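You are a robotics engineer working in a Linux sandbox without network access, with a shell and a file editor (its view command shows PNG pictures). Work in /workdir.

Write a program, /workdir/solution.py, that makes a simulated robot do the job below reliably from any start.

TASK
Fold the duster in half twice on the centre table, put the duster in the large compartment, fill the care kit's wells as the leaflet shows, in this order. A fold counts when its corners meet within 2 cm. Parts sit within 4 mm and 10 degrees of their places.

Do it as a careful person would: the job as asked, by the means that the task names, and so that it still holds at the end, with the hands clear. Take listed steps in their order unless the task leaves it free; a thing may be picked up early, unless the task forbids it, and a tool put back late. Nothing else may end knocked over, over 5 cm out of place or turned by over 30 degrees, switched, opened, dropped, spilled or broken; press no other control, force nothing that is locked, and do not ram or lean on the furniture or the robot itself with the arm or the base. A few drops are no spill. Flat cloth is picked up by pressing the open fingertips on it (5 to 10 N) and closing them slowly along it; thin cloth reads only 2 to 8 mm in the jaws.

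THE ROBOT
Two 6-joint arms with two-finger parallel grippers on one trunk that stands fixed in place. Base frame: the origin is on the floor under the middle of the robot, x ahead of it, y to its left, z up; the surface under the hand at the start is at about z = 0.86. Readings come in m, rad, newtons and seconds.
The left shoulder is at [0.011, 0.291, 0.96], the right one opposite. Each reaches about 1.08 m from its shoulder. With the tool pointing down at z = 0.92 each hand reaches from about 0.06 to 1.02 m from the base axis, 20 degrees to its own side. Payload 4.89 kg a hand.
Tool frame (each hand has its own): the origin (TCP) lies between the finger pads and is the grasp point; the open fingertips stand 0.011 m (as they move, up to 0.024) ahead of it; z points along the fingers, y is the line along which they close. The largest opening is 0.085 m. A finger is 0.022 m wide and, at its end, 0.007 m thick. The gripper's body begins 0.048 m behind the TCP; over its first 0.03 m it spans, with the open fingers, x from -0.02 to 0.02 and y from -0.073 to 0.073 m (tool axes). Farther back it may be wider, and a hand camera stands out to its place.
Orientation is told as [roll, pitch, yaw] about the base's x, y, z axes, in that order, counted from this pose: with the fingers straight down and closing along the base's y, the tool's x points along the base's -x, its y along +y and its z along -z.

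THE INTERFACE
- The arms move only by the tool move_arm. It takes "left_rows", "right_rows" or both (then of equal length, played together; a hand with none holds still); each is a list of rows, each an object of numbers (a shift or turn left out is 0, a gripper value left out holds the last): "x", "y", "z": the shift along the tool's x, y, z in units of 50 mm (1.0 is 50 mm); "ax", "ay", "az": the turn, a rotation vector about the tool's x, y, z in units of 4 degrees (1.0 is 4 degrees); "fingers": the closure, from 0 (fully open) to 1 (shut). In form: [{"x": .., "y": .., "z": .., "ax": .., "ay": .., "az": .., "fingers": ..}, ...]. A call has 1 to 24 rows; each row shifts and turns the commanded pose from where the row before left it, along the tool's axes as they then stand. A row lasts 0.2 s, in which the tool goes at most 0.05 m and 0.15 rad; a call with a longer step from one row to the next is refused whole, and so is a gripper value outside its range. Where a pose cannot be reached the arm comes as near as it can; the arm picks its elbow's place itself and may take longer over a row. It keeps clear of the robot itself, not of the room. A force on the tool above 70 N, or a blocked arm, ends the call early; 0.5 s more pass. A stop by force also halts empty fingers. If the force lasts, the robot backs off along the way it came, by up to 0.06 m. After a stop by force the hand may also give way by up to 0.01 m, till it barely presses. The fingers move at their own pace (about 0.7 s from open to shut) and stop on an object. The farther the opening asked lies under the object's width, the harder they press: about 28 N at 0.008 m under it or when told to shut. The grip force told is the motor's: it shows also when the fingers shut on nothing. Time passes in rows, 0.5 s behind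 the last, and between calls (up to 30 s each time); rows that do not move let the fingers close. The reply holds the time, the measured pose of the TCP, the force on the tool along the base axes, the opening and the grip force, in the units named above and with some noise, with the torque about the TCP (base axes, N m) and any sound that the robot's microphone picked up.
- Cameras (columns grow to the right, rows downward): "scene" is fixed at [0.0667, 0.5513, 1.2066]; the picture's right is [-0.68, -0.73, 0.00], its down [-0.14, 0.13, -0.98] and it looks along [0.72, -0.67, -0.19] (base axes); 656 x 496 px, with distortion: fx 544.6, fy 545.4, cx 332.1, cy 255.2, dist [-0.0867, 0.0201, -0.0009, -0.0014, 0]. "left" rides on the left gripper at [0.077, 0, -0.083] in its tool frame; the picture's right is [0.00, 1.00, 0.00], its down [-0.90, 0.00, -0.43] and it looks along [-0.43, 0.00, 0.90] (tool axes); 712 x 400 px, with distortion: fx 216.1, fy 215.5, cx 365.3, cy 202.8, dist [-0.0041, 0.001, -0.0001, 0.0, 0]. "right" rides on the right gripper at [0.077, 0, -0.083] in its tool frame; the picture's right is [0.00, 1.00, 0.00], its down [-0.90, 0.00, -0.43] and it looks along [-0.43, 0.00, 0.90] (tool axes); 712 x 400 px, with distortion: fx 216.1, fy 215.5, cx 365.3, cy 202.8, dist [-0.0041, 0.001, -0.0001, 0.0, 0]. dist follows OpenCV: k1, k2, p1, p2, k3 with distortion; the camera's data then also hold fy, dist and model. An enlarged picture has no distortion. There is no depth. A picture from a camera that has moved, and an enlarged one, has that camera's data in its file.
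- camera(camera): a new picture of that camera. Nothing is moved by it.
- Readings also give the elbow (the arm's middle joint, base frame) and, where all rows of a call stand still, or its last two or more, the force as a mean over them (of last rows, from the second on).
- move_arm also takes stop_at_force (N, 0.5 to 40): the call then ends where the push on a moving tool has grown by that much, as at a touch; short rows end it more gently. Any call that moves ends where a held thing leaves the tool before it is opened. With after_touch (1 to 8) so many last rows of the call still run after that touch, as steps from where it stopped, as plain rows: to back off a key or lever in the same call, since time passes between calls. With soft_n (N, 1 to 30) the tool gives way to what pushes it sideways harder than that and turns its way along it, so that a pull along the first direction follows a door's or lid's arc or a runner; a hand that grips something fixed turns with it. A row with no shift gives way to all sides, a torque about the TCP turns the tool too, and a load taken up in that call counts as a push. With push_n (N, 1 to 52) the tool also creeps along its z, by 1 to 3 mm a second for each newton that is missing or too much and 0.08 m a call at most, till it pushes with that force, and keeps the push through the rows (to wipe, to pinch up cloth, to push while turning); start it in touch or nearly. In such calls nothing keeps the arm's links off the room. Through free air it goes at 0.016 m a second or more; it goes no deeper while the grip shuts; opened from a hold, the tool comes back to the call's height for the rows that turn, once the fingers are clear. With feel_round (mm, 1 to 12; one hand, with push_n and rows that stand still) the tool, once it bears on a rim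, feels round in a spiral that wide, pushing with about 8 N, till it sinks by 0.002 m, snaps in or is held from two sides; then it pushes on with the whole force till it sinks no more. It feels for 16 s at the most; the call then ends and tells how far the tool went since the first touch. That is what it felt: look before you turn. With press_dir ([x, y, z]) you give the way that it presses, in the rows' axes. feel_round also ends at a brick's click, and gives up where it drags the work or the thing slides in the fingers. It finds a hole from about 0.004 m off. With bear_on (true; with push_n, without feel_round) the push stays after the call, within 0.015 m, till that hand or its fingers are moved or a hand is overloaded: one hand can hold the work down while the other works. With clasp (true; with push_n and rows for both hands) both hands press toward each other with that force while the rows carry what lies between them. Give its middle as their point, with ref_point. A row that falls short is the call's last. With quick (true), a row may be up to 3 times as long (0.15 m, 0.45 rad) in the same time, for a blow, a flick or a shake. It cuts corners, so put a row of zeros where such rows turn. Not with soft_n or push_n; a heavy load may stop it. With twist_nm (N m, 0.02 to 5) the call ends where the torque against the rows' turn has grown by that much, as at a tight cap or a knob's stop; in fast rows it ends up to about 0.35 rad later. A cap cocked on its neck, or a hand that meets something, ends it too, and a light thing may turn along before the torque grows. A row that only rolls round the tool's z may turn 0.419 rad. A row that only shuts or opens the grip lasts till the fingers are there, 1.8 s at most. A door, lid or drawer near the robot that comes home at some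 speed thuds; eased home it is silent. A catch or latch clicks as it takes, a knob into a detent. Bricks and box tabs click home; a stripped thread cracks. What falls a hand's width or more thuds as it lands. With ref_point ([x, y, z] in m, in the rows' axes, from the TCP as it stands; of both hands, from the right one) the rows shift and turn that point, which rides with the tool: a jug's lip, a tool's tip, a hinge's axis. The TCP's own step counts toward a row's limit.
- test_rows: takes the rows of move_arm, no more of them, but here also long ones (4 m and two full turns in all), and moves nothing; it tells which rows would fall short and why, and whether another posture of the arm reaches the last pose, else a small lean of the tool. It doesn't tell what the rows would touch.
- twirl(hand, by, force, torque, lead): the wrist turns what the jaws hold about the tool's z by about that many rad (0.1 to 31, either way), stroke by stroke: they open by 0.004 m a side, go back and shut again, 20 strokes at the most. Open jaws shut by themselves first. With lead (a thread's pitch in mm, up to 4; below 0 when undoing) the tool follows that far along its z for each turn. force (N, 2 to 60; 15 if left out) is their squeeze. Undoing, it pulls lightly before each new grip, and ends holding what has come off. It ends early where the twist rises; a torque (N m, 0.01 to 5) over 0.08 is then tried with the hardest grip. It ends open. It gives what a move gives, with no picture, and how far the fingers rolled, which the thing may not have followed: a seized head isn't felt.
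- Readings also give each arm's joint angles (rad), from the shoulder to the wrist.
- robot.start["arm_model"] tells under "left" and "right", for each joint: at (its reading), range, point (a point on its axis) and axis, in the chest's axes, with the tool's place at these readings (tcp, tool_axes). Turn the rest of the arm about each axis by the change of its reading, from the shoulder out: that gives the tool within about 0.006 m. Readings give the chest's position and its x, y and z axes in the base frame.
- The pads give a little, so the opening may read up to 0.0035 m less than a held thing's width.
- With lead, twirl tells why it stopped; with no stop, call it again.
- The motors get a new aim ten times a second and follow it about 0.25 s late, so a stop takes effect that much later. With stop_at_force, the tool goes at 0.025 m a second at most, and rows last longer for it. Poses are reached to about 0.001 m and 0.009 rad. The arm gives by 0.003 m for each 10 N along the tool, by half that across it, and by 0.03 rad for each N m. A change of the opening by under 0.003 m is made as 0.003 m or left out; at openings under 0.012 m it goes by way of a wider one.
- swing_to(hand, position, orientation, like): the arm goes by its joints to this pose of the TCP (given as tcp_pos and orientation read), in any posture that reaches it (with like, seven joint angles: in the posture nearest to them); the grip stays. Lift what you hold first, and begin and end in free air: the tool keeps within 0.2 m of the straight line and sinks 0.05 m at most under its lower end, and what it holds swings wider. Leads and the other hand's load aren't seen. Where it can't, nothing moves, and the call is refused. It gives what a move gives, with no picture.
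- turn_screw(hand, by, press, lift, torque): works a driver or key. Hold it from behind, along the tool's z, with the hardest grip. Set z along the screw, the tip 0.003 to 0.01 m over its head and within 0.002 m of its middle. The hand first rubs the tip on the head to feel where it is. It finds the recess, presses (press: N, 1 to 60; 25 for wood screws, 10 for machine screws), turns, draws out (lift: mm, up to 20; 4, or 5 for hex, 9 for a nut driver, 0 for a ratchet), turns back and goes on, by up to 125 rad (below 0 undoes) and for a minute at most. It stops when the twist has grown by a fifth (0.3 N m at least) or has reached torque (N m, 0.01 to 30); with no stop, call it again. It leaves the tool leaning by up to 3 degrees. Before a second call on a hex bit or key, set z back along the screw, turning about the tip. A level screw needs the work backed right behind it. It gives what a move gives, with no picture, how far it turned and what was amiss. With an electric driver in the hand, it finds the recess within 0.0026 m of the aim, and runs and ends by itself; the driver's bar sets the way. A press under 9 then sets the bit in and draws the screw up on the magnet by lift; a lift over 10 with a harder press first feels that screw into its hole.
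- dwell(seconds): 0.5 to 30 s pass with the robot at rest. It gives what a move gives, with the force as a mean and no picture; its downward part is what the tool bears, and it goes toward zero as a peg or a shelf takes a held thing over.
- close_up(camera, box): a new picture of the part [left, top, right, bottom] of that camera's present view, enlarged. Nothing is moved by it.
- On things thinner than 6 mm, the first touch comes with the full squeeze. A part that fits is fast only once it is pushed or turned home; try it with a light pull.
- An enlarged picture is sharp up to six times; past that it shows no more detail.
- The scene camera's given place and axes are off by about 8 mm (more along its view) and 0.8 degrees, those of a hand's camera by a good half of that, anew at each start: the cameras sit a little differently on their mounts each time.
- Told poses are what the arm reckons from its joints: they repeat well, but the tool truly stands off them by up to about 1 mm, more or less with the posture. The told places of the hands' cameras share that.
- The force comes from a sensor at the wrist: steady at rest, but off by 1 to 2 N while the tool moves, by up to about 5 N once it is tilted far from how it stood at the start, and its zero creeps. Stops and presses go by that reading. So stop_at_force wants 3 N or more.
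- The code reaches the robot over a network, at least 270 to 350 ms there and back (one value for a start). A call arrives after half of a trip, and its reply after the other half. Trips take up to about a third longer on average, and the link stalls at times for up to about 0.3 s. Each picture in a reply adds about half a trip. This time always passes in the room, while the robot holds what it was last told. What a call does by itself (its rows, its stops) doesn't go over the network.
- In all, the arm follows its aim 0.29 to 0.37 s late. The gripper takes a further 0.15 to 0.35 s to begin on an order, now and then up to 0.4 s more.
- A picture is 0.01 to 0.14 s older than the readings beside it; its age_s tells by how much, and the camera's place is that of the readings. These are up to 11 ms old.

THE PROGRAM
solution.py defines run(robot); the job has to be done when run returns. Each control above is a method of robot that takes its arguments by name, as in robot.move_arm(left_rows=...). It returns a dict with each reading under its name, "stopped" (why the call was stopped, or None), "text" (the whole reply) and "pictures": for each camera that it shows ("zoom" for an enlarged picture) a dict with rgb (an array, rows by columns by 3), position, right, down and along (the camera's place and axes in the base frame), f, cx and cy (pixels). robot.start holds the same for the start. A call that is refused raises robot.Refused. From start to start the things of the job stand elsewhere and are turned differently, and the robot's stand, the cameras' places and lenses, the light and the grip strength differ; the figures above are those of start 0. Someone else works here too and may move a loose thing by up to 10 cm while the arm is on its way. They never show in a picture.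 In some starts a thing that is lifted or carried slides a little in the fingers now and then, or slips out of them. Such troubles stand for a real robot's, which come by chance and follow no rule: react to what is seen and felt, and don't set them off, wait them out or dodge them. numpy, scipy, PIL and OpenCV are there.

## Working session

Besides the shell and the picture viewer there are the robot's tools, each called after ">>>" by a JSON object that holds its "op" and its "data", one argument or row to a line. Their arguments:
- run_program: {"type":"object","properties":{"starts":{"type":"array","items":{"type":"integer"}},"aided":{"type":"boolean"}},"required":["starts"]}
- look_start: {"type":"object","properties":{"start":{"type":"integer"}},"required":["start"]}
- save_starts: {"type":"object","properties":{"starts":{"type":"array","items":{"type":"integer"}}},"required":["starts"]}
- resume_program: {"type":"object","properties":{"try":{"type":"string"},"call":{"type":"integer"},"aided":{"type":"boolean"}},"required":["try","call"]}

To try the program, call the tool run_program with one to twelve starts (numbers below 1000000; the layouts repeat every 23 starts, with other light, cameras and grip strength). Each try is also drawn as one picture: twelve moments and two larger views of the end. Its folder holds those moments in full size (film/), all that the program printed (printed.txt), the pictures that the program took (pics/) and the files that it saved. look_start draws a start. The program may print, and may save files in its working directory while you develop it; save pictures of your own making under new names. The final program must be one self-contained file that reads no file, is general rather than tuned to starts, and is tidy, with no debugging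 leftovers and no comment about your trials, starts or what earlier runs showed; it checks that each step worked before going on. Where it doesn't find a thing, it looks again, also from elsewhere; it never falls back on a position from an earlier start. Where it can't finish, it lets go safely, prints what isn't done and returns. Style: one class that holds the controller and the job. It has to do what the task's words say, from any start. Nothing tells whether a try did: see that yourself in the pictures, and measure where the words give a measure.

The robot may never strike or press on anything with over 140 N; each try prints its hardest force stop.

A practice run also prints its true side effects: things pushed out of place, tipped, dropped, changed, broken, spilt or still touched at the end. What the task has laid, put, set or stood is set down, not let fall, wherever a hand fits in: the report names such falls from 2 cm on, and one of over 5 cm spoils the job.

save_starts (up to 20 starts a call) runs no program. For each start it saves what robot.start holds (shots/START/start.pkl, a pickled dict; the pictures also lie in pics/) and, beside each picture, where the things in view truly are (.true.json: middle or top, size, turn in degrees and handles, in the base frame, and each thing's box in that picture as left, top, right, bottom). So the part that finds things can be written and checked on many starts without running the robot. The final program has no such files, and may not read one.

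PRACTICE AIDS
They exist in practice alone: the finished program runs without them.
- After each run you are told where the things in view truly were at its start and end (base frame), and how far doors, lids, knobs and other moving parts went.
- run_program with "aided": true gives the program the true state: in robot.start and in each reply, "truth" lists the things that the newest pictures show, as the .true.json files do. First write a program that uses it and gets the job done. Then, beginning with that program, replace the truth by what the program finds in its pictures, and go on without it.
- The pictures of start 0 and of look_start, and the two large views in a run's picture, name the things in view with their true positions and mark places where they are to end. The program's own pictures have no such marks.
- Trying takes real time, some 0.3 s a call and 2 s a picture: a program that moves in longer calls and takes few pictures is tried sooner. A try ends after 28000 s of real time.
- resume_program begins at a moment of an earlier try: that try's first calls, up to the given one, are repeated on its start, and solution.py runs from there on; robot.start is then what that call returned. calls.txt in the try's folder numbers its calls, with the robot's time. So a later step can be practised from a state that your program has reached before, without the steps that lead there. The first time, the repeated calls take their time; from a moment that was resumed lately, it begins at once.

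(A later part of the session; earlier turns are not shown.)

```bash
cd /workdir && cat src/00_head* && cat src/50_duster*
```

```text
"""Fold the duster twice, stow it in the care kit and fill the kit's wells."""
import contextlib
import itertools

import cv2
import numpy as np
from scipy import ndimage
from scipy.optimize import least_squares
from scipy.spatial.transform import Rotation

HANDS = ("right", "left")
UP = np.array([0.0, 0.0, 1.0])
TOOL_DOWN = np.diag([-1.0, 1.0, -1.0])
CORNERS = np.array(list(itertools.product((-1.0, 1.0), repeat=3)))

# Arms and grippers (m).
SIDE = {"right": 1.0, "left": -1.0}
SHOULDER = {"right": np.array([0.06, -0.42, 0.96]), "left": np.array([0.06, 0.42, 0.96])}
UPPER_ARM, FOREARM, WRIST_ASIDE, WRIST_LINK, WRIST_TO_TCP = 0.425, 0.392, 0.134, 0.1, 0.242
STRETCH = 0.803
FULL_OPENING, EMPTY = 0.085, 0.0007
CAMERA_MOUNT = np.array([0.077, 0.0, -0.083])
CAMERA_AXES = np.array([[0.0, -0.903, -0.43], [1.0, 0.0, 0.0], [0.0, -0.43, 0.903]])
CLEAR_SIGHT = np.array([-0.15, 0.0, 0.989])

# Heights (m), and rectangles (near, far, right, left) measured from the middle of the case.
TABLE, BOARD, CASE_FLOOR, PLATE, RIM = 0.86, 0.87, 0.875, 0.89, 0.896
BOARD_SIZE = np.array([0.296, 0.444])
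CASE_AREA = (-0.105, 0.105, -0.165, 0.165)
PLATE_AREA = (-0.1, 0.1, -0.16, -0.048)
COMPARTMENT_AREA = (-0.1, 0.1, -0.042, 0.16)
UNSEEN = np.array([1.0, 0.0, TABLE]), np.eye(3), np.array([0.5, 1.0, 0.11])

# The leaflet's parts in its order: the well's place in the case, the cylinders (radius, from, to, colour)
# that make up the part, and whether a lid's seam marks its top.
PARTS = {
    "fret oil": {"well": (0.072, -0.132), "seam": False,
                 "shape": [(0.013, 0.0, 0.054, "yellow"), (0.0088, 0.064, 0.082, "black")]},
    "polish": {"well": (0.072, -0.076), "seam": False,
               "shape": [(0.017, 0.0, 0.07, "blue"), (0.0088, 0.08, 0.1, "black")]},
    "slide": {"well": (0.024, -0.132), "seam": False, "shape": [(0.012, 0.0, 0.058, "brass")]},
    "brush": {"well": (0.024, -0.076), "seam": False,
              "shape": [(0.0105, 0.0, 0.046, "green"), (0.0113, 0.046, 0.0715, "bristle")]},
    "lube stick": {"well": (-0.024, -0.132), "seam": True, "shape": [(0.009, 0.0, 0.046, "black")]},
    "pin tube": {"well": (-0.024, -0.076), "seam": True, "shape": [(0.011, 0.0, 0.05, "purple")]},
    "wax pot": {"well": (-0.072, -0.132), "seam": True, "shape": [(0.015, 0.0, 0.036, "white")]},
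    "pick tin": {"well": (-0.072, -0.076), "seam": True, "shape": [(0.018, 0.0, 0.034, "red")]},
}
WELL_PLAY = 0.0008
CARRY_STEP = 0.016
SEAM = 0.8
SURE, LIKELY = 0.45, 0.22
TAKING_ROOM, LEAVING_ROOM, SAG = 0.014, 0.007, 0.005

# The duster's side, and where it is pinched: how far beside a corner, how far within the hem and from what opening.
DUSTER = 0.293
BESIDE, WITHIN, PINCH_OPENING = 0.016, 0.013, 0.038

# To be clamped, a side juts over the table's edge and keeps a margin from the board; the fingers take it inset from its ends.
OVERHANG, MARGIN, INSET = 0.02, 0.045, 0.014
CLAMP_OPENING, CLAMP_LEAN = 0.062, 0.93

# To be smoothed, a hem juts out farther, and jaws that leave a slit run so far along it.
DEEP_OVERHANG, SLIT, STROKE = 0.032, 0.003, 0.075

# How far cloth lags behind sliding fingers, how much farther than it jutted out a hem lands, what a crease adds
# to a folded duster's size, by how much that size may be off, and its thickness.
SLIDE_LAG, LANDING, SPRING, MISFIT, LINING = 0.003, 0.0085, 0.006, 0.015, 0.011

# How far a corner may be from square as seen from afar and from close by, the most that the jaws read on one layer,
# and how many rounds of looking and handling the duster is given.
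ROUGH_FLAW, FINE_FLAW, ONE_LAYER, ROUNDS = 0.0085, 0.0074, 0.00225, 48

# The fingertips' way (ahead, up, lean) to lay the folded duster in the compartment, from the middle of its floor.
STOW_PATH = (-0.06, 0.185, 0.0), (-0.085, 0.145, 0.0), (-0.005, 0.07, 0.3), (0.035, 0.028, 0.6), (0.047, 0.012, 0.6)

# Ranges of hue (degrees), saturation and brightness, with the grey board as white, and the step in tone
# to be expected at a thing's edge; the most telling colours first.
COLOURS = {
    "blue": ((200, 245), (0.25, 2), (0.1, 9), 0.35),
    "purple": ((255, 305), (0.2, 2), (0.1, 9), 0.35),
    "red": ((-15, 13), (0.35, 2), (0.2, 9), 0.35),
    "green": ((75, 165), (0.15, 2), (0.1, 9), 0.35),
    "yellow": ((40, 66), (0.42, 2), (0.4, 9), 0.3),
    "brass": ((29, 54), (0.52, 2), (-1, 9), 0.35),
    "bristle": ((10, 44), (0.12, 0.55), (-1, 0.78), 0.5),
    "black": ((-99, 999), (-1, 0.42), (-1, 0.7), 0.7),
    "white": ((-99, 999), (-1, 0.22), (0.8, 9), 0.2),
}


    # ---- seeing the duster ----

    def find_work_area(self):
        """Finds the bare table to the left of the board: from the table's edge, and up to the green tape dispenser."""
        near, far, _, left = self.board
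        cells = grid((near - 0.14, far + 0.1, left + 0.03, left + 0.7), 0.002, TABLE)
        for ahead, aside in ((0.08, 0.25), (0.04, 0.2), (0.12, 0.3)):
            view = self.look("left", placed(self.bench, vec(near + ahead, left + aside, TABLE)), 0.5, vec(0.26, 0.42, 0))
            pixels = project(view, placed(self.bench, cells))
            rise = np.median(np.diff(sample(view["tones"][..., 1], pixels[:70, :200]), axis=0), 1)
            if rise.max() > 0.025:
                break
        else:
            raise Trouble("the table's edge was not found")
        edge = cells[np.argmax(rise) + 1, 0, 0]
        green = ndimage.binary_opening(sample(likeness(view, "green"), pixels) > 0.5, iterations=4)
        green &= cells[..., 1] > left + 0.25
        x, y, _ = cells[green].min(0) if green.any() else cells[-1, -1]
        self.fixtures["dispenser"] = [box_on(self.bench, (x - 0.005, x + 0.5, y - 0.005, y + 0.5), TABLE, TABLE + 0.21)]
        self.fixtures["beside the dispenser"] = [box_on(self.bench, (edge, x + 0.5, y + 0.15, y + 0.5), TABLE, TABLE + 0.3)]
        self.zone = edge, far + 0.09, left, min(y, left + 0.5)

    def adjust_left_camera(self):
        """Finds, with the case's wells, how the left hand's camera is mounted."""
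        views = [self.look("left", self.plate_middle(), distance, vec(0.11, 0.07, 0), turn(yaw * UP) @ TOOL_DOWN)
                 for yaw, distance in ((-1.9, 0.27), (-0.6, 0.33), (0.9, 0.27))]
        self.fit_mount("left", views, 0.001)
        self.balance(self.developed(self.picture("left")))

    def measure_edge(self):
        """Measures the table's near edge from close by and from over the table, where its front face does not show."""
        view = self.look("left", self.on_table(0.07, 0.17, 0), 0.3, vec(0.11, 0.18, 0))
        cells = grid((self.zone[0] - 0.025, self.zone[0] + 0.025, self.zone[2] + 0.02, self.zone[2] + 0.33), 0.0005, TABLE)
        tones = sample(view["tones"], project(view, placed(self.bench, cells)))
        step = ndimage.gaussian_filter1d(np.median(np.linalg.norm(tones[4:] - tones[:-4], axis=-1), 1), 2)
        self.zone = cells[2 + np.argmax(step), 0, 0], *self.zone[1:]
        self.fixtures["table"] = [box_on(self.bench, (self.zone[0], 1.0, -2.0, 2.0), 0.0, TABLE)]

    def on_table(self, ahead, aside, up):
        """A place told from the work area's near right corner."""
        return placed(self.bench, vec(self.zone[0] + ahead, self.zone[2] + aside, TABLE + up))

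    def off_corner(self, points):
        """How far places lie from the work area's near right corner: ahead, aside and up."""
        return in_frame(self.bench, points) - vec(self.zone[0], self.zone[2], TABLE)

    def duster_in(self, view, area, height=TABLE + 0.003):
        """The duster's outline within an area of the board's frame: its border, its corners and its size."""
        cells = placed(self.bench, grid(area, 0.001, height))
        pixels = project(view, cells)
        shown = sample(self.unhidden(view), pixels) > 0.99
        colours, raw = sample(view["colours"], pixels), sample(view["rgb"], pixels)
        colours[inside(in_frame(self.case, cells), CASE_AREA, 0.012) & (colours[..., 0] - colours[..., 2] < 0.55)] = 1.0
        mask = cloth_mask(redness_of(colours, raw), shown) if shown.mean() > 0.1 else None
        if mask is None or mask.sum() < 1500:
            return None
        border = cells[0, 0] + 0.001 * border_of(mask) @ turn(self.bench[2] * UP).T
        shade = np.log(cv2.GaussianBlur(colours[..., 1], (0, 0), 1.5) + 0.1)
        ripple = np.abs(shade - cv2.GaussianBlur(shade * mask, (0, 0), 8) / (cv2.GaussianBlur(1.0 * mask, (0, 0), 8) + 1e-6))
        depth, hidden = ndimage.distance_transform_edt(mask), ~ndimage.binary_erosion(shown, iterations=3)
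        corners = corners_of(border)
        for corner in corners:
            apart = np.linalg.norm(cells - corner["point"], axis=-1)
            rough = np.percentile(np.append(ripple[(depth > 5) & (apart < 0.045)], 0), 95)
            corner["mark"] = corner["square"] * np.exp(-(rough / 0.12) ** 2) * (apart[hidden].min() > 0.006)
        return {"border": border, "corners": corners, "area": mask.sum() * 1e-6, "whole": np.sum(mask & hidden) < 100,
                "inner": cells[depth > min(25, 0.7 * depth.max())], "wrinkles": cells[(ripple > 0.08) & (depth > 13)], "mask": mask, "colours": colours, "cells": cells}

    def see_duster(self):
        """Looks at the work area from above, and farther round if the duster is not there."""
        near, far, right, left = self.zone
        for aside in (0.0, -0.25, 0.2):
            area = near - 0.05, far + 0.3 * abs(aside), right - 0.04 + aside, left + aside
            pose = self.viewpoint("left", self.on_table(0.15, 0.2 + aside, 0), 0.49, alone=True)
            self.travel({"right": self.rest_pose("right"), "left": pose}, FULL_OPENING)
            self.call("dwell", seconds=0.5)
            duster = self.duster_in(self.close_up("left", placed(self.bench, grid(area, 0.01, TABLE))), area)
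            if duster:
                return {**duster, "whole": duster["whole"] and aside == 0}
        raise Trouble("the duster was not found")

    def edge_holds(self, duster):
        """Pairs of places to pinch on one hem, at a corner and as far from it as the hem can be followed.

        A tuck falls out where it hangs crosswise, so hems along which the duster is at its longest are worth most.
        """
        border, holds = duster["border"], []
        for corner, way in itertools.product(duster["corners"] if duster["area"] > 0.33 * DUSTER ** 2 else [], (-1, 1)):
            count, end = straight_run(border, corner["index"], way), None
            for other in duster["corners"]:
                steps = way * (other["index"] - corner["index"]) % len(border)
                apart = np.linalg.norm(other["point"] - corner["point"])
                if other["mark"] > 0.3 and 0.9 * DUSTER < 0.001 * steps < 1.1 * DUSTER and 0.75 * DUSTER < apart < 1.06 * DUSTER:
                    count, end = steps, other
            if count > 115 and corner["mark"] > 0.1:
                hem = stretch_of(border, corner["index"], corner["index"] + way * count)
                along = unit(hem[-1] - hem[0])
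                first = corner["point"] + BESIDE * corner["sides"][way] + WITHIN * corner["sides"][-way]
                last = (end["point"] + BESIDE * end["sides"][-way] + WITHIN * end["sides"][way] if end
                        else hem[-20 - count // 18] + WITHIN * way * np.cross(UP, along))
                extent = np.ptp(border @ along) + 0.02 * abs(along @ heading(self.bench[2]))
                worth = 0.001 * count * (corner["mark"] + (end["mark"] if end else 0.0)) ** 0.5
                worth *= np.clip(extent / DUSTER, 0.88, 1) ** 6
                holds.append({"points": np.array([first, last]), "slack": False, "length": DUSTER - WITHIN - 0.015,
                              "worth": worth})
        return holds

    @staticmethod
    def tip_holds(duster):
        """Pairs of places to pinch: at a tip of the outline, and beside another tip that lies far from it.

        Held askew like this, the duster's free corners do not come to lie on each other.
        """
        border, holds = duster["border"], []
        for (tip, other), way in itertools.product(itertools.permutations(duster["corners"], 2), (-1, 1)):
            index = other["index"] + 85 * way
            middle, along, wavy = line_through(stretch_of(border, index - 15, index + 15))
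            points = np.array([tip["point"] + 0.024 * tip["inward"], middle + 0.012 * np.cross(UP, along)])
            span = min(np.linalg.norm(tip["point"] - other["point"]), 0.25, np.linalg.norm(points[1] - points[0]) + 0.08)
            holds.append({"points": points, "slack": True, "length": 0.27,
                          "worth": 0.15 * span * (1 + 0.4 * tip["mark"] + 0.2 * other["mark"] - min(100 * wavy, 0.3))})
        return holds

    def lenience(self):
        """By how much more a corner may be flawed: a second layer blurs the outline, and a long struggle asks for less."""
        return 0.008 if self.folds else 0.0004 * max(self.rounds - ROUNDS / 2, 0)

    def side_to_hold(self, duster):
        """The ends, from right to left, of the side to take the duster by; None if it does not lie fit for that.

        One layer wrinkles if it is turned far, so there it has to be the near side. Its far part need not be flat.
        """
        box = rectangle_round(duster["border"])
        sides = np.stack([box, np.roll(box, 1, 0)], 1)
        if self.folds:
            sizes = np.sort(np.linalg.norm(sides[:2, 1] - sides[:2, 0], axis=1))
            log("sizes", sizes * 1000)
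            dog_eared = any(np.sum(np.linalg.norm(duster["wrinkles"] - corner, axis=1) < 0.06) > 25 for corner in box)
            log("eared", dog_eared)
            fit = not dog_eared and np.abs(sizes - vec(DUSTER / 2, DUSTER / self.folds) - SPRING).max() < MISFIT
            length, play, least = DUSTER / 2 + SPRING, 0.014, -0.3
        else:
            fit, length, play, least = duster["area"] > 0.66 * DUSTER ** 2, DUSTER, 0.012, 0.93
        left = heading(self.bench[2] + np.pi / 2 - 0.3 * (self.folds == 1))
        for ends in sorted(sides, key=lambda ends: -unit(ends[1] - ends[0]) @ left):
            ends, flaw = measured_side(duster["border"], ends)
            side = ends[1] - ends[0]
            if fit and unit(side) @ left > least:
                log("side", self.folds, flaw * 1000, (length - np.linalg.norm(side)) * 1000, self.side_err(ends))
                if flaw < ROUGH_FLAW + self.lenience() and abs(np.linalg.norm(side) - length) < play:
                    return ends
        return None

    def trailing_side(self, ahead):
        """The ends of the side that trails so far from the table's edge, each seen from the hand on its side, and its flaw."""
        aside = self.off_corner(self.tips())[:, 1] + vec(-INSET, INSET)
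        ends, borders = np.array([self.on_table(ahead, y, 0.003) for y in aside]), []
        for hand, end in zip(HANDS, ends):
            x, y, _ = in_frame(self.bench, end)
            area = x - 0.07, x + 0.095, y - 0.085 + 0.01 * SIDE[hand], y + 0.085 + 0.01 * SIDE[hand]
< truncated lines 252-451 >
...G, -self.off_corner(ends)[:, 0].mean())
        back, down = -(jut + 0.01) * heading(self.bench[2]), -(jut + 0.006) * UP
        self.travel(self.jaws(plan["poses"], CLAMP_OPENING, back - down), CLAMP_OPENING)
        if self.move([self.jaws(plan["poses"], CLAMP_OPENING, by) for by in (back + down, down, 0.0)], 0.008):
            raise Trouble("the fingers did not get under the duster")
        self.note("under")
        openings = np.append(np.linspace(CLAMP_OPENING, 0, 8)[1:], [0.0, 0.0])
        rows = [self.jaws(plan["poses"], opening) for opening in openings]
        self.play({hand: tuple(map(np.array, zip(*[row[hand] for row in rows]))) for hand in HANDS}, openings)
        self.note("clamped")
        if len(self.holding()) == 2 and max(map(self.width, HANDS)) < 0.0055 + 0.0015 * self.folds:
            return plan
        self.unclamp(HANDS)
        return None

    def unclamp(self, hands):
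        """Lifts the upper fingers off the cloth and draws the lower ones out from under it."""
        poses = {hand: self.aim[hand] for hand in hands}
        self.move([self.jaws(poses, opening) for opening in (0.007, 0.014, 0.014, 0.014)], opening=0.014)
        drawn = {hand: (point - 0.035 * axes[:, 2], axes) for hand, (point, axes) in self.aim.items() if hand in hands}
        self.move([drawn], 0.006)
        self.move([{hand: self.within_reach(hand, point + 0.04 * UP, axes) for hand, (point, axes) in drawn.items()}], 0.02)

    def let_down(self):
        """Draws the hands back. If they still hold the duster, one of them lays it in the work area first."""
        self.aim = {hand: self.pose(hand) for hand in HANDS}
        keeper = self.holding()[-1:]
        for hand in HANDS:
            if hand not in keeper:
                self.unclamp([hand])
                self.rest(hand)
        for hand in keeper:
            axes = tool_axes(-UP, self.aim[hand][1][:, 1])
            rise = self.within_reach(hand, at_height(self.aim[hand][0], TABLE + 0.36), axes)
            self.move([{hand: self.within_reach(hand, at_height(rise[0], max(self.aim[hand][0][2], TABLE + 0.1)), axes)}], 0.03)
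            self.travel({hand: self.within_reach(hand, self.on_table(0.08, 0.17, 0.36), axes)}, step=0.03)
            self.move([{hand: self.within_reach(hand, self.on_table(0.28, 0.17, 0.05), axes)}], 0.025)
            self.release([hand])

    def fetch(self, duster):
        """Pinches the duster with one hand, wherever it lies, and lays it in the work area."""
        self.rest(*HANDS)
        places = duster["inner"][self.off_corner(duster["inner"])[:, 0] > 0.025]
        for place in self.dice.permutation(places)[:20]:
            tip = at_height(place, self.support(place) + 0.006)
            for hand, angle in itertools.product(HANDS[::-1], np.arange(4) * np.pi / 2):
                option = self.leant_options(hand, tip, turn(angle * UP) @ TOOL_DOWN, "pinch")
                best = np.argmin(option["cost"])
                if option["cost"][best] < 0.3 and self.distance(tip + 0.02 * UP) > 0.025:
                    log("FETCH", hand, self.off_corner(tip))
                    self.pinch({hand: (option["points"][best], option["axes"][best])})
                    return self.let_down()
        raise Trouble("the duster lies out of the hands' reach")

    def tauten(self):
        """Draws the left hand away from the right till the cloth between them is straight; returns their distance."""
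        tips, span = self.tips(), self.span()
        if span < 0.34 and self.shift(["left"], (0.345 - span) * unit(tips[1] - tips[0]), step=0.004, stop_at_force=3):
            return self.span() - 0.012
        return self.span()

    def spread(self, duster):
        """Lifts the duster by the best hold that the hands can take and that has not failed, and drags it out over the table.

        Every so often its hems are passed over, as they may be creases that would stay in.
        """
        holds, options = self.tip_holds(duster) + (self.edge_holds(duster) if self.spreads % 7 else []), []
        self.spreads += 1
        for hold in sorted(holds, key=lambda hold: -hold["worth"]):
            if options and hold["worth"] < max(option[0] for option in options):
                break
            tried = any(np.linalg.norm(hold["points"] - point, axis=1).min() < 0.015 for point in self.failed)
            if not tried and self.off_corner(hold["points"]).min(0)[:2].min() > 0.015:
                plan = self.best_course(hold["points"], [(0.0, self.over_the_edge(hold["length"]))], "pinch")
                options += [(hold["worth"] / (1 + 0.4 * plan["cost"]), hold, plan)] if plan else []
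        if not options:
            self.failed = []
            return self.fetch(duster)
        _, hold, plan = max(options, key=lambda option: option[0])
        log("SPREAD", "tips" if hold["slack"] else "edge", False, hold["worth"], plan["cost"], plan["facing"], self.cloth_err(hold["points"]), self.off_corner(hold["points"])[:, :2] * 1000)
        self.failed += list(hold["points"])
        self.pinch(plan["poses"])
        self.lift(plan, 0.2)
        self.lead(plan, plan["way"](self.span())[:1], 0.03)
        self.lead(plan, plan["way"](self.tauten() if hold["slack"] else self.span())[1:], 0.018)
        self.release(HANDS)
        self.failed = []

    def slide(self, duster, ends, ahead):
        """Presses the left hand's open fingertips on the flat duster, and turns and shifts a side to lie so far from the edge."""
        along = unit(ends[1] - ends[0])
        inward = np.cross(along, UP)
        angle = -np.arctan2(*in_frame(vec(0, 0, self.bench[2]), inward)[1::-1])
        spot, line = (ends.mean(0) + DUSTER / 2 * inward, inward) if self.folds == 1 else (ends.mean(0) + 0.07 * inward, along)
        shares = np.linspace(0, 1, int(abs(angle) / 0.06) + 2)
        border, start = self.off_corner(duster["border"]), self.off_corner(spot)
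        reach = np.array([((border - start) @ turn(share * angle * UP).T).min(0) for share in shares])
        goal = vec(ahead, MARGIN, 0) - turn(angle * UP) @ (self.off_corner(ends[0]) - start)
        near = max(border[:, 0].min(), 0.005) if abs(angle) > 0.3 else border[:, 0].min()
        aside = np.interp(shares, [0, 1], [border[:, 1].min(), goal[1] + reach[-1, 1]])
        corners = np.column_stack([0 * shares + near, aside, 0 * shares])
        points = np.array([self.on_table(x, y, 0.009 + tip_ahead(FULL_OPENING)) for x, y, _ in (start, *(corners - reach), goal)])
        turns = turn(np.outer(np.concatenate([[0], shares, [1]]), angle * UP))
        axes = min((turns @ tool_axes(-UP, way * line) for way in (1, -1)),
                   key=lambda axes: np.abs(np.unwrap(self.skeleton("left", points, axes)["roll"])).max())
        clear = self.clearance("left", points + 0.01 * UP, axes, FULL_OPENING) >= 0.005
        if not (clear & self.reachable("left", points, axes)).all():
            raise Trouble("the hand cannot slide the duster from there")
        log("SLIDE", self.folds, angle, (goal - start)[:2] * 1000)
        self.travel({"left": (points[0] + 0.035 * UP, axes[0])}, FULL_OPENING)
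        self.move([{"left": (points[0], axes[0])}], 0.02)
        self.stay(["left"], 5, push_n=6)
        points[:, 2] = self.aim["left"][0][2]
        self.move([{"left": pose} for pose in zip(points[1:], axes[1:])], 0.01, push_n=6)
        self.shift(["left"], 0.04 * UP, step=0.02)

    def bring_over_edge(self, duster, ends):
        """Slides the duster till a side juts over the table's edge; returns that side's ends, or None if they are not there yet.

        What juts out may droop or curl, so its look is only half trusted, and the slide has to start from a side on the table.
        """
        if self.off_corner(ends)[:, 0].min() < -0.006:
            return self.slide(duster, ends, 0.025)
        self.slide(duster, ends, -OVERHANG - SLIDE_LAG)
        wanted = np.array([self.on_table(-OVERHANG, MARGIN + aside, 0.003) for aside in (0, np.linalg.norm(ends[1] - ends[0]))])
        seen, flaw = measured_side(self.see_duster()["border"], wanted)
        self.note("SLID")
        ahead, aside, _ = self.off_corner(seen).T
        log("juts", flaw * 1000, ahead * 1000, aside * 1000)
        if flaw > 0.02 or np.abs(seen - wanted).max() > 0.018 or ahead.mean() > -0.005:
            return None
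        return np.array([self.on_table(x, y, 0.003) for x, y in zip((ahead - OVERHANG) / 2 + 0.001, aside)])

    def smooth(self, duster, ends):
        """Turns a dog-ear back: one hand holds the jutting hem, the other runs its nearly shut jaws along it and off the corner."""
        worse = np.argmax([np.linalg.norm(duster["border"] - end, axis=1).min() for end in ends])
        hand, stroke = HANDS[worse], STROKE * heading(self.bench[2] - SIDE[HANDS[worse]] * np.pi / 2)
        self.slide(duster, ends, -DEEP_OVERHANG - SLIDE_LAG)
        self.note("SLID")
        length = np.linalg.norm(ends[1] - ends[0])
        places = np.array([self.on_table(-DEEP_OVERHANG, MARGIN + aside, 0) for aside in (0.045, length - 0.045)])
        last = np.array([self.on_table(-0.004, y, 0.002) for y in self.off_corner(places)[:, 1] + vec(INSET, -INSET)])
        last[worse] += stroke
        if self.clamp(places, [(0.0, lambda span: [(last, CLAMP_LEAN)])]):
            poses = {other: self.aim[other] for other in HANDS}
            for opening in (0.014, SLIT):
                self.move([self.jaws({hand: poses[hand]}, opening)] * 2, opening=opening)
            self.note("slit")
            self.shift([hand], stroke, step=0.005)
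            self.note("stroked")
            self.aim[hand] = poses[hand][0] + stroke, poses[hand][1]
            self.unclamp(HANDS)
            self.note("SMOOTHED")

    def fold(self, ends):
        """Clamps a side, drags the duster out behind it, and brings it back onto the trailing side; tells whether it did.

        If a corner is dog-eared, in the jaws or on the table, the duster is laid out flat again instead.
        """
        flaps = -0.004 - self.off_corner(ends)[:, 0] + LANDING
        length = DUSTER - flaps.mean()
        plan = self.clamp(ends, [(0.0, self.over_the_edge(length))])
        if plan is None:
            return False
        span = self.span() - 0.001
        stations = plan["way"](span)
        self.lift(plan, 0.17)
        self.lead(plan, stations[:1], 0.03)
        self.lead(plan, stations[1:-1], 0.018)
        self.note("out")
        upper = DUSTER / 2 - flaps.mean()
        self.lead(plan, [(stations[-2][0] - back * upper * heading(self.bench[2]) + (up * upper - 0.028) * UP, 0.0)
                         for back, up in ((0.4, 0.62), (0.95, 0.95))], 0.018)
        trailing, flaw = self.trailing_side(0.02)
        short = np.linalg.norm(ends[1] - ends[0]) - np.linalg.norm(trailing[1] - trailing[0])
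        ahead = self.off_corner(trailing)[:, 0]
        self.note("apex")
        log("trailing", flaw * 1000, short * 1000, ahead * 1000, self.side_err(trailing))
        doubled = max(map(self.width, HANDS)) > ONE_LAYER + self.lenience() / 3
        astray = abs(short) > 0.016 or np.abs(ahead - 0.018).max() > 0.023 or ahead.mean() > 0.028
        log("verdict", doubled, astray, flaw > FINE_FLAW + self.lenience())
        if doubled or astray or flaw > FINE_FLAW + self.lenience():
            self.lead(plan, stations[-2:], 0.018)
            self.release(HANDS)
            return False
        along = unit(trailing[1] - trailing[0])
        inward = np.cross(along, UP)
        landing = at_height(trailing.mean(0), TABLE) + np.outer([-0.5, 0.5], span * along) + np.outer(flaps, inward)
        arc = [(0.57, 0.8, 0.3), (0.38, 0.63, 0.5), (0.16, 0.34, 0.7), (0.0, 0.06, 0.8)]
        self.lead(plan, [(landing + upper * (back * inward + up * UP), lean) for back, up, lean in arc], 0.012)
        self.note("down")
        self.unclamp(HANDS)
        self.note("free")
        log("FOLDED")
        return True

    def stow(self, ends):
        """Clamps the folded duster's open side and lays the duster in the compartment; tells whether the hands had it."""
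        self.rest("left")
        self.look_for_case()
        plan = self.clamp(ends, list(self.stowing_courses()))
        if plan is None:
            return False
        span = self.span() - 0.001
        self.lift(plan, 0.1)
        for first in (0, 1, 1):
            stations = plan["way"](span)
            log("STOW", unit(at_height(stations[-1][0][0] - stations[1][0][0], 0)), stations[-1][1])
            self.lead(plan, stations[first:2], 0.025)
            self.note("hang")
            if not self.case_was_moved():
                self.lead(plan, stations[2:4], 0.012)
                if not self.case_was_moved():
                    break
        self.lead(plan, stations[4:], 0.005, stop_at_force=12)
        self.note("down")
        log("leans", vec(*[np.arccos(-self.aim[h][1][2, 2]) for h in HANDS]))
        self.unclamp(HANDS)
        self.note("STOWED")
        return True

    def clear_work_area(self):
        """Stands the parts that are on the duster's side of the board, or in the case, somewhere else."""
        for name in list(PARTS) * 5:
            if name in self.parts and name not in self.seated:
                middle = self.middle(name)
                if in_frame(self.bench, middle)[1] > self.board[3] - 0.065 or inside(in_frame(self.case, middle), CASE_AREA):
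                    self.move_part(name, False)

    def fold_and_stow(self):
        """Spreads the duster out, folds it twice and stows it, each step after a new look. What goes wrong is begun anew."""
        tries = troubles = 0
        while self.rounds < ROUNDS:
            self.rounds += 1
            try:
                duster = self.see_duster()
                self.note("SEEN %d %.2f" % (self.folds, duster["area"] / DUSTER ** 2))
                ends = self.side_to_hold(duster) if duster["whole"] and tries < 4 else None
                tries += 1
                if ends is None:
                    self.folds = tries = 0
                    (self.spread if duster["whole"] else self.fetch)(duster)
                    continue
                ends = self.bring_over_edge(duster, ends)
                if ends is not None and self.folds < 2 and self.fold(ends):
                    self.folds += 1
                    self.spreads = tries = 0
                elif ends is not None and self.folds == 2 and self.stow(ends):
                    self.stowings += 1
                    self.stowed = self.lies_stowed()
                    if self.stowed or self.stowings == 3:
                        self.lining = LINING
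                        return
                    self.folds = 0
            except Trouble as trouble:
                log("TROUBLE", trouble)
                self.let_down()
                troubles += 1
                if troubles > 5:
                    raise
        raise Trouble("the duster would not lie right")
```

```bash
cd /workdir && sed -n 150,365p src/50_duster.py
```

```text
                log("side", self.folds, flaw * 1000, (length - np.linalg.norm(side)) * 1000, self.side_err(ends))
                if flaw < ROUGH_FLAW + self.lenience() and abs(np.linalg.norm(side) - length) < play:
                    return ends
        return None

    def trailing_side(self, ahead):
        """The ends of the side that trails so far from the table's edge, each seen from the hand on its side, and its flaw."""
        aside = self.off_corner(self.tips())[:, 1] + vec(-INSET, INSET)
        ends, borders = np.array([self.on_table(ahead, y, 0.003) for y in aside]), []
        for hand, end in zip(HANDS, ends):
            x, y, _ = in_frame(self.bench, end)
            area = x - 0.07, x + 0.095, y - 0.085 + 0.01 * SIDE[hand], y + 0.085 + 0.01 * SIDE[hand]
            patch = self.duster_in(self.close_up(hand, placed(self.bench, grid(area, 0.005, TABLE))), area)
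            if patch is None:
                return ends, np.inf
            borders.append(patch["border"][inside(in_frame(self.bench, patch["border"]), area, -0.004)])
        return measured_side(np.vstack(borders), ends)

    def lies_stowed(self):
        """Whether the duster is seen lying in the compartment, still folded."""
        self.rest("left")
        self.look_for_case()
        middle = placed(self.case, vec(0, (COMPARTMENT_AREA[2] + COMPARTMENT_AREA[3]) / 2, CASE_FLOOR))
        view = self.look("right", middle, 0.36, vec(0.15, 0.15, 0))
        x, y, _ = in_frame(self.bench, middle)
        duster = self.duster_in(view, widened((x, x, y, y), 0.15), CASE_FLOOR + 0.008)
        if duster is None:
            return False
        box = rectangle_round(duster["border"])
        sizes = np.linalg.norm(box[1:3] - box[:2], axis=1)
        log("stowed sizes", sizes * 1000, duster["area"] / DUSTER ** 2)
        return (np.abs(sizes - DUSTER / 2 - SPRING).max() < MISFIT
                and inside(in_frame(self.case, duster["border"]), COMPARTMENT_AREA, 0.005).all())

    # ---- planning for two hands on the duster ----

    def leant_options(self, hand, tip, wanted, grip):
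        """Poses near wanted axes that put the fingertips at a place, their balls, and the cost of those in reach and clear.

        For a pinch they lean only about their closing direction, so that both touch, and the corners that touch are aimed.
        """
        if grip == "shut":
            (axes, lean), twist = self.leanings(wanted), 0.0
        else:
            level = np.cross(UP, unit(at_height(wanted[:, 2], 0)))
            leans, twists, pivot = ((np.arange(-14, 15) * 0.05, np.arange(-2, 3) * 0.3, wanted[:, 1]) if grip == "pinch"
                                    else (np.arange(-1, 5) * 0.07, np.arange(-2, 3) * 0.1, level))
            lean, twist = np.reshape(np.meshgrid(leans, twists), (2, -1))
            axes = turn(np.outer(twist, UP)) @ turn(np.outer(lean, pivot)) @ wanted
        opening = PINCH_OPENING * (grip == "pinch")
        points = tip - tip_ahead(opening) * axes[..., 2]
        if grip == "pinch":
            points += 0.009 * np.clip(6 * axes[:, 2, :1], -1, 1) * axes[..., 0]
        if grip != "clamp":
            points[:, 2] = tip[2] - (axes[:, 2] @ self.finger_balls(opening)[:, :3].T).min(1)
        centres, radii = self.balls(hand, points, axes, opening, fingers=False)
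        good = self.reachable(hand, points, axes) & ((self.distance(centres) - radii).min(-1) > 0.01)
        if grip == "clamp":
            good &= self.reachable(hand, points - 0.02 * heading(self.bench[2]), axes)
        return {"points": points, "axes": axes, "centres": centres.astype(np.float32), "radii": radii.astype(np.float32),
                "cost": np.where(good, lean ** 2 + twist ** 2, np.inf)}

    def both(self, tips, lean, facing, grip="shut", before=None, limit=1.5):
        """The best poses for the hands at two tips, leant about their line and with the cameras along it, and the cost.

        Poses that point like those before are preferred.
        """
        line = unit(at_height(tips[1] - tips[0], 0))
        options = [self.leant_options(hand, tip, turn(-lean * line) @ tool_axes(-UP, np.cross(way * line, UP)), grip)
                   for hand, tip, way in zip(HANDS, tips, facing)]
        for hand, option in zip(HANDS, options) if before else ():
            option["cost"] += 0.3 * np.sum((option["axes"][..., 2] - before[hand][1][:, 2]) ** 2, -1)
        cost = np.add.outer(*[option["cost"] for option in options])
        order = np.argsort(cost, axis=None)[:np.sum(cost < limit)]
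        for chunk in filter(len, np.split(order, range(10, len(order), 200))):
            pairs = np.unravel_index(chunk, cost.shape)
            balls = [(option["centres"][picks], option["radii"]) for option, picks in zip(options, pairs)]
            apart = self.gap_between(*balls) > 0.016
            if apart.any():
                best = tuple(picks[np.argmax(apart)] for picks in pairs)
                poses = [(option["points"][pick], option["axes"][pick]) for option, pick in zip(options, best)]
                return dict(zip(HANDS, poses)), cost[best]
        return None, np.inf

    def course_cost(self, stations, facing, grip, limit):
        """The cost of gripping at the first station and going through the others without a wrist unwinding."""
        total, before = 0.0, None
        for index, (tips, lean) in enumerate(stations):
            weight = 1 / (len(stations) - 1) if index else 3.0
            poses, cost = self.both(tips, lean, facing, "shut" if index else grip,
                                    limit=min((limit - total) / weight, 1.4 if index else 1.0))
            total += weight * cost
            if poses is None:
                return np.inf
            rolls = vec(*[self.skeleton(hand, poses[hand][0][None], poses[hand][1][None])["roll"][0] for hand in HANDS])
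            if index and np.abs(rolls - before).max() > np.pi:
                return np.inf
            before = rolls
        return total

    def best_course(self, points, courses, grip):
        """Shares two places to grip out to the hands, and picks the cameras' facing and one of the courses; None if none will do.

        A course has a cost, and a way that gives its stations (the fingertips and their lean) for the span between them.
        """
        best, span = None, np.linalg.norm(points[1] - points[0])
        grips = [(points, 0.0), (points[::-1], 0.0)] if grip == "pinch" else [(points, CLAMP_LEAN)]
        for (shared, lean), (extra, way) in itertools.product(grips, courses):
            stations = way(span)
            extra += 0.1 * (1 - unit(shared[1] - shared[0]) @ unit(np.diff(stations[-1][0], axis=0)[0]))
            for facing in ((1, -1), (-1, -1), (1, 1), (-1, 1))[::1 if span > 0.17 else -1]:
                limit = best["cost"] if best else np.inf
                cost = extra + self.course_cost([(shared, lean), *stations], facing, grip, limit - extra)
                if cost < limit:
                    best = {"cost": cost, "poses": self.both(shared, lean, facing, grip)[0], "way": way, "facing": facing}
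        return best

    def over_the_edge(self, length):
        """The way that lays down what hangs so far from the fingertips: down beyond the table's edge and in over it.

        The edge sweeps the hem backward, so that it cannot tuck under.
        """
        def way(span):
            aside = np.clip((self.zone[3] - self.zone[2] - span) / 2, 0.045, MARGIN + INSET)
            return [(np.array([self.on_table(ahead, y, up) for y in (aside, aside + span)]), 0.0)
                    for ahead, up in ((-0.045, length + 0.05), (-0.045, 0.025 + 0.25 * length), (0.05, 0.04),
                                      (length + 0.01, 0.028), (length + 0.03, 0.013))]
        return way

    def stowing_courses(self):
        """Ways to bring the hanging duster over the compartment and lay it down there, best with the hands backing."""
        near, far, right, left = COMPARTMENT_AREA
        for angle, side, aside in itertools.product(np.radians([90, 0, 180]), (-1, 1), (0.0, 0.012)):
            line = heading(angle)
            away = side * np.cross(line, UP)
            middle = vec((near + far) / 2 - aside * abs(line[0]), (right + left) / 2 + aside * abs(line[1]), CASE_FLOOR)

            def way(span, middle=middle, away=away, line=line, side=side):
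                path = [(middle + vec(-0.04, 0.22, STOW_PATH[0][1]), 0.0)]
                path += [(middle + s * away + h * UP, lean) for s, h, lean in STOW_PATH]
                return [(placed(self.case, point + np.outer([-0.5, 0.5], span * line)), -side * lean) for point, lean in path]
            yield 10 * aside + 0.3 * (side > 0), way

    # ---- handling the duster ----

    def tips(self):
        return np.array([point + tip_ahead(0) * axes[:, 2] for point, axes in map(self.pose, HANDS)])

    def span(self):
        return np.linalg.norm(np.diff(self.tips(), axis=0))

    def holding(self):
        """The hands that have cloth between their shut fingers."""
        return [hand for hand in HANDS if EMPTY < self.width(hand) < 0.02 and self.state[hand + "_grip_force"] > 1]

    def lead(self, plan, stations, step, **options):
        """Takes the hands that hold the duster through stations; their line turns without shrinking."""
        ways, now = [self.aim], self.tips()
        for tips, lean in stations:
            first, last = now[1] - now[0], tips[1] - tips[0]
            angle = np.arctan2(np.cross(first, last)[2], first @ last)
            count = int(max(abs(angle) / 0.25, np.linalg.norm(tips - now, axis=1).max() / 0.07)) + 1
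            for share in np.arange(1, count + 1) / count:
                line = (1 - share) * turn(share * angle * UP) @ first + share * turn((share - 1) * angle * UP) @ last
                middle = (1 - share) * now.mean(0) + share * tips.mean(0)
                poses = self.both(middle + np.outer([-0.5, 0.5], line), lean, plan["facing"], before=ways[-1])[0]
                ways += [poses] if poses else []
            now = tips
        if poses is None:
            raise Trouble("the hands cannot take the duster there")
        stop = self.move(ways[1:], step, 0.0, **options)
        if stop or len(self.holding()) < 2:
            raise Trouble("the duster slipped, or the arms were stopped")

    def lift(self, plan, height):
        self.lead(plan, [(at_height(self.tips().T, [TABLE + height] * 2).T, 0.0)], 0.025)

    def pinch(self, poses):
        """Presses the open fingertips on the cloth, closes them slowly and lifts a little."""
        self.travel({hand: self.within_reach(hand, point + 0.06 * UP, axes) for hand, (point, axes) in poses.items()},
                    PINCH_OPENING)
        if self.move([{hand: (point - back * axes[:, 2], axes) for hand, (point, axes) in poses.items()}
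                      for back in (0.025, 0.008)], 0.02):
            raise Trouble("the fingers did not get down to the duster")
        self.stay(poses, 5, push_n=7)
        if self.stay(poses, 7, np.linspace(PINCH_OPENING, 0, 8)[1:], push_n=7):
            self.stay(poses, 3, 0.0)
        self.shift(poses, 0.02 * UP, step=0.007, opening=0.0)
        self.note("pinched")

    def release(self, hands):
        self.stay(hands, 4, np.linspace(0.012, 0.03, 4))
        self.move([{hand: self.within_reach(hand, self.aim[hand][0] + 0.07 * UP, self.aim[hand][1]) for hand in hands}], 0.02)

    @staticmethod
    def jaws(poses, opening, by=0.0):
        """Poses for an opening that leave the lower fingertip where it is in the given shut poses, or so far from there."""
        shorter = tip_ahead(0) - tip_ahead(opening)
        return {hand: (point + by + shorter * axes[:, 2] + np.sign(axes[2, 1]) * opening / 2 * axes[:, 1], axes)
                for hand, (point, axes) in poses.items()}

    def clamp(self, ends, courses):
        """Takes the side that juts over the table's edge by its faces: a finger rises under each end and the other shuts on it.

        Returns the plan for going on, or None if a hand has missed or has bunched the cloth.
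        """
        aside = self.off_corner(ends)[:, 1] + vec(INSET, -INSET)
        plan = self.best_course(np.array([self.on_table(-0.004, y, 0.002) for y in aside]), courses, "clamp")
        if plan is None:
            raise Trouble("the hands cannot take the duster at the table's edge")
        log("CLAMP", plan["cost"], plan["facing"], vec(*[np.arccos(-plan["poses"][h][1][2, 2]) for h in HANDS]))
        jut = max(OVERHANG, -self.off_corner(ends)[:, 0].mean())
        back, down = -(jut + 0.01) * heading(self.bench[2]), -(jut + 0.006) * UP
        self.travel(self.jaws(plan["poses"], CLAMP_OPENING, back - down), CLAMP_OPENING)
        if self.move([self.jaws(plan["poses"], CLAMP_OPENING, by) for by in (back + down, down, 0.0)], 0.008):
            raise Trouble("the fingers did not get under the duster")
```

```bash
cd /workdir && cat src/60_job.py && cat e20.py && cat e19.py && cat mk.sh && ls runs/039_start119/pics | head -50 && cat runs/039_start119/log.txt | head -100
```

```text
    # ---- the job ----

    def learn_case(self):
        self.rest("left")
        self.find_case()
        self.rest("right")

    def learn_work_area(self):
        self.find_work_area()
        self.adjust_left_camera()
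        self.measure_edge()
        self.rest("left")

    def withdraw(self):
        self.rest(*HANDS)

    def persist(self, step):
        """Does a step, and takes it up again with free hands if it breaks off; tells whether it came to its end."""
        for _ in range(3):
            try:
                step()
                return True
            except MISHAPS as mishap:
                print("Broken off:", mishap)
                log("BROKEN", __import__("traceback").format_exc()[-150:])
                with contextlib.suppress(*MISHAPS):
                    self.let_all_go()
                    self.withdraw()
        return False

    def work(self):
        """Does the steps in their order, as far as they go, and prints what is not done."""
        for step in (self.learn_case, self.learn_work_area, self.survey, self.clear_work_area,
                     self.fold_and_stow, self.fill_wells):
            if not self.persist(step):
                break
        self.persist(self.withdraw)
        undone = ["the duster is not folded twice"] if self.folds < 2 else []
        undone += [] if self.stowed else ["the duster is not seen lying folded in the large compartment"]
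        undone += [f"the {name} is not in its well" for name in PARTS if name not in self.seated]
        print("Not done: " + "; ".join(undone) + "." if undone else "Done.")


def run(robot):
    CareKitJob(robot).work()
def near_side(s,d):
    box=rectangle_round(d['border']);sides=np.stack([box,np.roll(box,1,0)],1);left=heading(s.bench[2]+np.pi/2)
    ends,flaw=measured_side(d['border'],max(sides,key=lambda e:unit(e[1]-e[0])@left))
    log('NEAR',flaw*1000,vec(*[np.linalg.norm(d['border']-e,axis=1).min() for e in ends])*1000,s.side_err(ends));return ends,flaw
def snap(s,tag):
    for h in HANDS:
        tip=s.tips()[HANDS.index(h)];s.close_up(h,tip+vec(.07,.07,.03)*CORNERS)
@guarded
def run(robot):
    class R:
        start={**robot.start,'pictures':{h:robot.camera(camera=h)['pictures'][h] for h in HANDS}}
        def __getattr__(self,k):return getattr(robot,k)
    s=CareKitJob(R());LIMIT[0]=700
    _c=s.call;s._seen={}
    def call(control,**k):
        r=_c(control,**k)
        for t in r.get('truth') or []:s._seen[t['name']]=t
        return r
    s.call=call
    note=s.note
    def n2(tag):
        if tag in('slit','stroked'):snap(s,tag)
        note(tag)
    s.note=n2
    s.withdraw();s.learn_case();s.learn_work_area();s.survey()
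    for k in range(3):
        d=s.see_duster();s.note('SEEN 0');ends,flaw=near_side(s,d)
        if flaw<.006:break
        s.smooth(d,ends)
        d=s.see_duster();ends,flaw=near_side(s,d);s.slide(d,ends,.025)
    d=s.see_duster();s.note('END');near_side(s,d)
@guarded
def run(robot):
    s=CareKitJob(robot);LIMIT[0]=2200;s.fill_wells=lambda:None
    _c=s.call;s._seen={}
    def call(control,**k):
        r=_c(control,**k)
        for t in r.get('truth') or []:s._seen[t['name']]=t
        return r
    s.call=call
    s.work();log('FINISHED',len(s.seated));s.note('END')
#!/bin/bash
cd /workdir; cat src/[0-8]*.py src/dbg.py "$@" > /workdir/solution.py
289_zoom.json
289_zoom.png
290_right.json
290_right.png
291_left.json
291_left.png
295_zoom.json
295_zoom.png
298_zoom.json
298_zoom.png
301_zoom.json
301_zoom.png
304_zoom.json
304_zoom.png
307_zoom.json
307_zoom.png
310_zoom.json
310_zoom.png
315_zoom.json
315_zoom.png
318_zoom.json
318_zoom.png
321_zoom.json
321_zoom.png
324_zoom.json
324_zoom.png
325_left.json
325_left.png
328_zoom.json
328_zoom.png
332_zoom.json
332_zoom.png
336_zoom.json
336_zoom.png
339_zoom.json
339_zoom.png
342_zoom.json
342_zoom.png
354_zoom.json
354_zoom.png
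355_zoom.json
355_zoom.png
357_zoom.json
357_zoom.png
358_zoom.json
358_zoom.png
364_zoom.json
364_zoom.png
372_zoom.json
372_zoom.png
 670 spot 0.654 [0.782, -0.124, 0.0]
 696 mount right [0.979, 0.978, 0.98] [3.0, -1.9, -7.3, 4.8, 1.7, -6.0] [777.2, -119.0, 11.2]
 722 mount left [0.931, 0.932, 0.931] [0.6, -4.4, -2.3, 19.5, 5.2, -7.0] [778.7, -120.3, 11.5]
 743 search polish 3 [0.0, 0.784] err [-0.6, 1.0, 0.8] tilt 0/0
 743 search pin tube 3 [0.0, 0.669] err [-0.1, 0.1, 0.5] tilt 0/1
 743 search pick tin 3 [0.0, 0.909] err [0.7, -1.5, -1.4] tilt 0/9
 743 search brush 3 [0.0, 0.604] err [0.7, 0.6, -4.3] tilt 0/0
 743 search fret oil 3 [0.0, 0.782] err [0.7, 0.8, 0.9] tilt 0/0
 743 search slide 3 [0.0, 0.585] err [0.5, 0.8, 0.4] tilt 0/1
 743 search lube stick 3 [0.0, 0.655] err [0.1, -0.2, 2.0] tilt 0/3
 743 search wax pot 3 [0.0, 0.819] err [-0.3, 1.4, -0.1] tilt 0/0
 758 SEEN 0 0.99 (332,46,1) (60,61,13) (46,338,15) (331,339,2) | tips (-107,-459,286) (154,200,377) w [85.1, 84.7] 0/0
 758 NEAR 18.4 [18.4, 7.1] true-seen [[[22,20,13]],[[12,-1,15]]]
 758 SLIDE 0 -0.014 [-70.6, 2.8]
 768 SLID 0.95 (263,47,1) (-14,67,0) (-20,342,-16) (264,341,2) | tips (-107,-459,286) (34,194,26) w [85.1, 84.7] 0/0
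 768 CLAMP 0.089 (-1, 1) [0.93, 0.79]
 777 under 0.94 (264,47,1) (4,67,23) (-22,335,-6) (264,341,2) | tips (20,104,22) (22,286,20) w [61.9, 61.9] 0/0
 780 clamped 0.93 (263,50,1) (1,64,13) (-30,331,-10) (256,345,2) | tips (-2,104,2) (-3,283,4) w [2.1, 3.2] 23/6
 783 slit 0.93 (263,50,1) (0,63,14) (-30,331,-10) (256,345,2) | tips (-2,104,2) (-3,283,4) w [2.8, 3.2] 0/6
 788 stroked 0.93 (263,51,1) (-26,57,-2) (-29,330,-12) (255,345,2) | tips (-2,29,2) (-3,283,4) w [2.4, 3.2] 0/6
 794 SMOOTHED 0.93 (263,51,1) (-26,58,-5) (-20,338,-27) (256,345,2) | tips (-26,29,68) (-23,281,72) w [14.3, 14.3] 0/0
 800 NEAR 8.6 [3.4, 8.3] true-seen [[[-12,14,-5]],[[-5,-2,-27]]]
 800 SLIDE 0 -0.008 [40.1, 0.4]
 814 SEEN 0 0.9 (281,52,1) (5,54,16) (-4,335,13) (255,346,2) | tips (-107,-459,288) (154,200,377) w [85.1, 85.1] 0/0
 814 NEAR 6.4 [6.4, 3.5] true-seen [[[6,11,16]],[[7,-2,13]]]
 814 SLIDE 0 -0.033 [-29.2, -1.0]
 824 SLID 0.94 (267,49,1) (-25,57,2) (-19,340,-17) (257,345,2) | tips (-106,-459,288) (33,192,26) w [85.1, 85.1] 0/0
 824 CLAMP 0.089 (-1, 1) [0.93, 0.79]
 834 under 0.94 (267,49,1) (-15,51,17) (-24,334,-4) (257,345,2) | tips (20,103,24) (23,282,20) w [62.3, 62.3] 0/0
 836 clamped 0.94 (266,53,1) (-10,54,24) (-30,329,-11) (255,347,2) | tips (-3,103,2) (-2,280,4) w [2.1, 3.2] 24/6
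 841 slit 0.94 (266,53,1) (-16,52,18) (-30,329,-11) (255,347,2) | tips (-2,104,4) (-2,280,4) w [3.5, 3.2] 0/7
 846 stroked 0.93 (265,53,1) (-27,56,-3) (-30,329,-11) (255,347,2) | tips (-3,29,3) (-2,280,4) w [3.5, 3.2] 0/7
 852 SMOOTHED 0.93 (265,53,1) (-26,57,-5) (-20,338,-27) (255,347,2) | tips (-26,29,69) (-22,278,72) w [13.6, 14.0] 0/0
 858 NEAR 8.8 [3.1, 8.8] true-seen [[[-12,13,-5]],[[-5,-4,-27]]]
 858 SLIDE 0 -0.002 [39.9, 0.9]
 872 SEEN 0 0.89 (280,54,1) (5,54,15) (-5,336,12) (255,347,2) | tips (-108,-460,286) (153,199,378) w [85.1, 85.1] 0/0
 872 NEAR 6.2 [6.2, 2.1] true-seen [[[5,10,15]],[[6,-2,12]]]
 872 SLIDE 0 -0.035 [-29.3, -2.1]
 881 SLID 0.94 (269,50,1) (-24,55,4) (-18,340,-18) (256,347,2) | tips (-108,-460,286) (35,192,26) w [85.1, 85.1] 0/0
 881 CLAMP 0.089 (-1, 1) [0.93, 0.79]
 892 under 0.95 (269,50,1) (-17,50,16) (-24,334,-4) (256,347,2) | tips (21,104,25) (21,282,20) w [62.3, 62.3] 0/0
 895 clamped 0.95 (267,52,1) (-18,50,17) (-29,329,-12) (256,347,2) | tips (-4,104,2) (-4,280,4) w [2.1, 3.5] 23/5
 899 STOP stopped in row 2 (right hand): the held thing left the tool; the commanded pose is now the measured one [] [(0.588, -0.89), (0.203, 1.67)]
 899 slit 0.95 (267,52,1) (-17,50,17) (-30,329,-12) (255,348,2) | tips (-3,104,3) (-4,280,5) w [2.8, 3.2] 0/5
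 904 stroked 0.95 (266,53,1) (-27,54,-1) (-30,329,-12) (255,348,2) | tips (-2,29,3) (-4,280,4) w [2.8, 3.5] 0/5
 910 SMOOTHED 0.94 (266,53,1) (-27,56,-3) (-20,338,-27) (255,348,2) | tips (-26,29,69) (-24,278,73) w [13.6, 14.3] 0/0
 916 NEAR 9.6 [2.9, 9.6] true-seen [[[-10,12,-3]],[[-4,-3,-27]]]
 916 SLIDE 0 0.004 [41.5, 1.1]
 930 END 0.88 (282,55,1) (11,51,14) (-4,334,13) (255,348,2) | tips (-106,-459,287) (154,201,376) w [85.1, 85.1] 0/0
 930 NEAR 12.1 [5.4, 1.7] true-seen [[[4,10,14]],[[5,-1,13]]]
```

```bash
cd /workdir && cat pm2.py; ls runs/039_start119/pics | grep png | tr '\n' ' '; python3 pm2.py 039_start119 4 380 342_zoom 354_zoom 355_zoom 357_zoom 358_zoom 364_zoom 372_zoom 2>&1 | tail -3
```

```text
import sys,cv2,glob,numpy as np
run=sys.argv[1];cols=int(sys.argv[2]);W=int(sys.argv[3]);ims=[]
for n in sys.argv[4:]:
    p=glob.glob('runs/%s/pics/%s_*.png'%(run,n))[0];im=cv2.imread(p);s=W/max(im.shape[1],im.shape[0]*4/3)
    im=cv2.resize(im,None,fx=s,fy=s,interpolation=cv2.INTER_AREA);c=np.zeros((W*3//4+1,W+1,3),np.uint8);c[:im.shape[0],:im.shape[1]]=im
    cv2.putText(c,n,(4,18),0,.6,(0,255,255),2);ims.append(c)
while len(ims)%cols:ims.append(0*ims[0])
cv2.imwrite('v/a.png',np.vstack([np.hstack(ims[i:i+cols]) for i in range(0,len(ims),cols)]))
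289_zoom.png 290_right.png 291_left.png 295_zoom.png 298_zoom.png 301_zoom.png 304_zoom.png 307_zoom.png 310_zoom.png 315_zoom.png 318_zoom.png 321_zoom.png 324_zoom.png 325_left.png 328_zoom.png 332_zoom.png 336_zoom.png 339_zoom.png 342_zoom.png 354_zoom.png 355_zoom.png 357_zoom.png 358_zoom.png 364_zoom.png 372_zoom.png 384_zoom.png 385_zoom.png 387_zoom.png 388_zoom.png 394_zoom.png 403_zoom.png 414_zoom.png 415_zoom.png 417_zoom.png 418_zoom.png 425_zoom.png 433_zoom.png     p=glob.glob('runs/%s/pics/%s_*.png'%(run,n))[0];im=cv2.imread(p);s=W/max(im.shape[1],im.shape[0]*4/3)
      ~~~~~~~~~~~~~~~~~~~~~~~~~~~~~~~~~~~~~~~~~~^^^
IndexError: list index out of range
```

```bash
cd /workdir && python3 pm2.py 039_start119 3 500 342 354 355 357 358 364 372 403 433 2>&1 | tail -3
```

```text
(no output)
```

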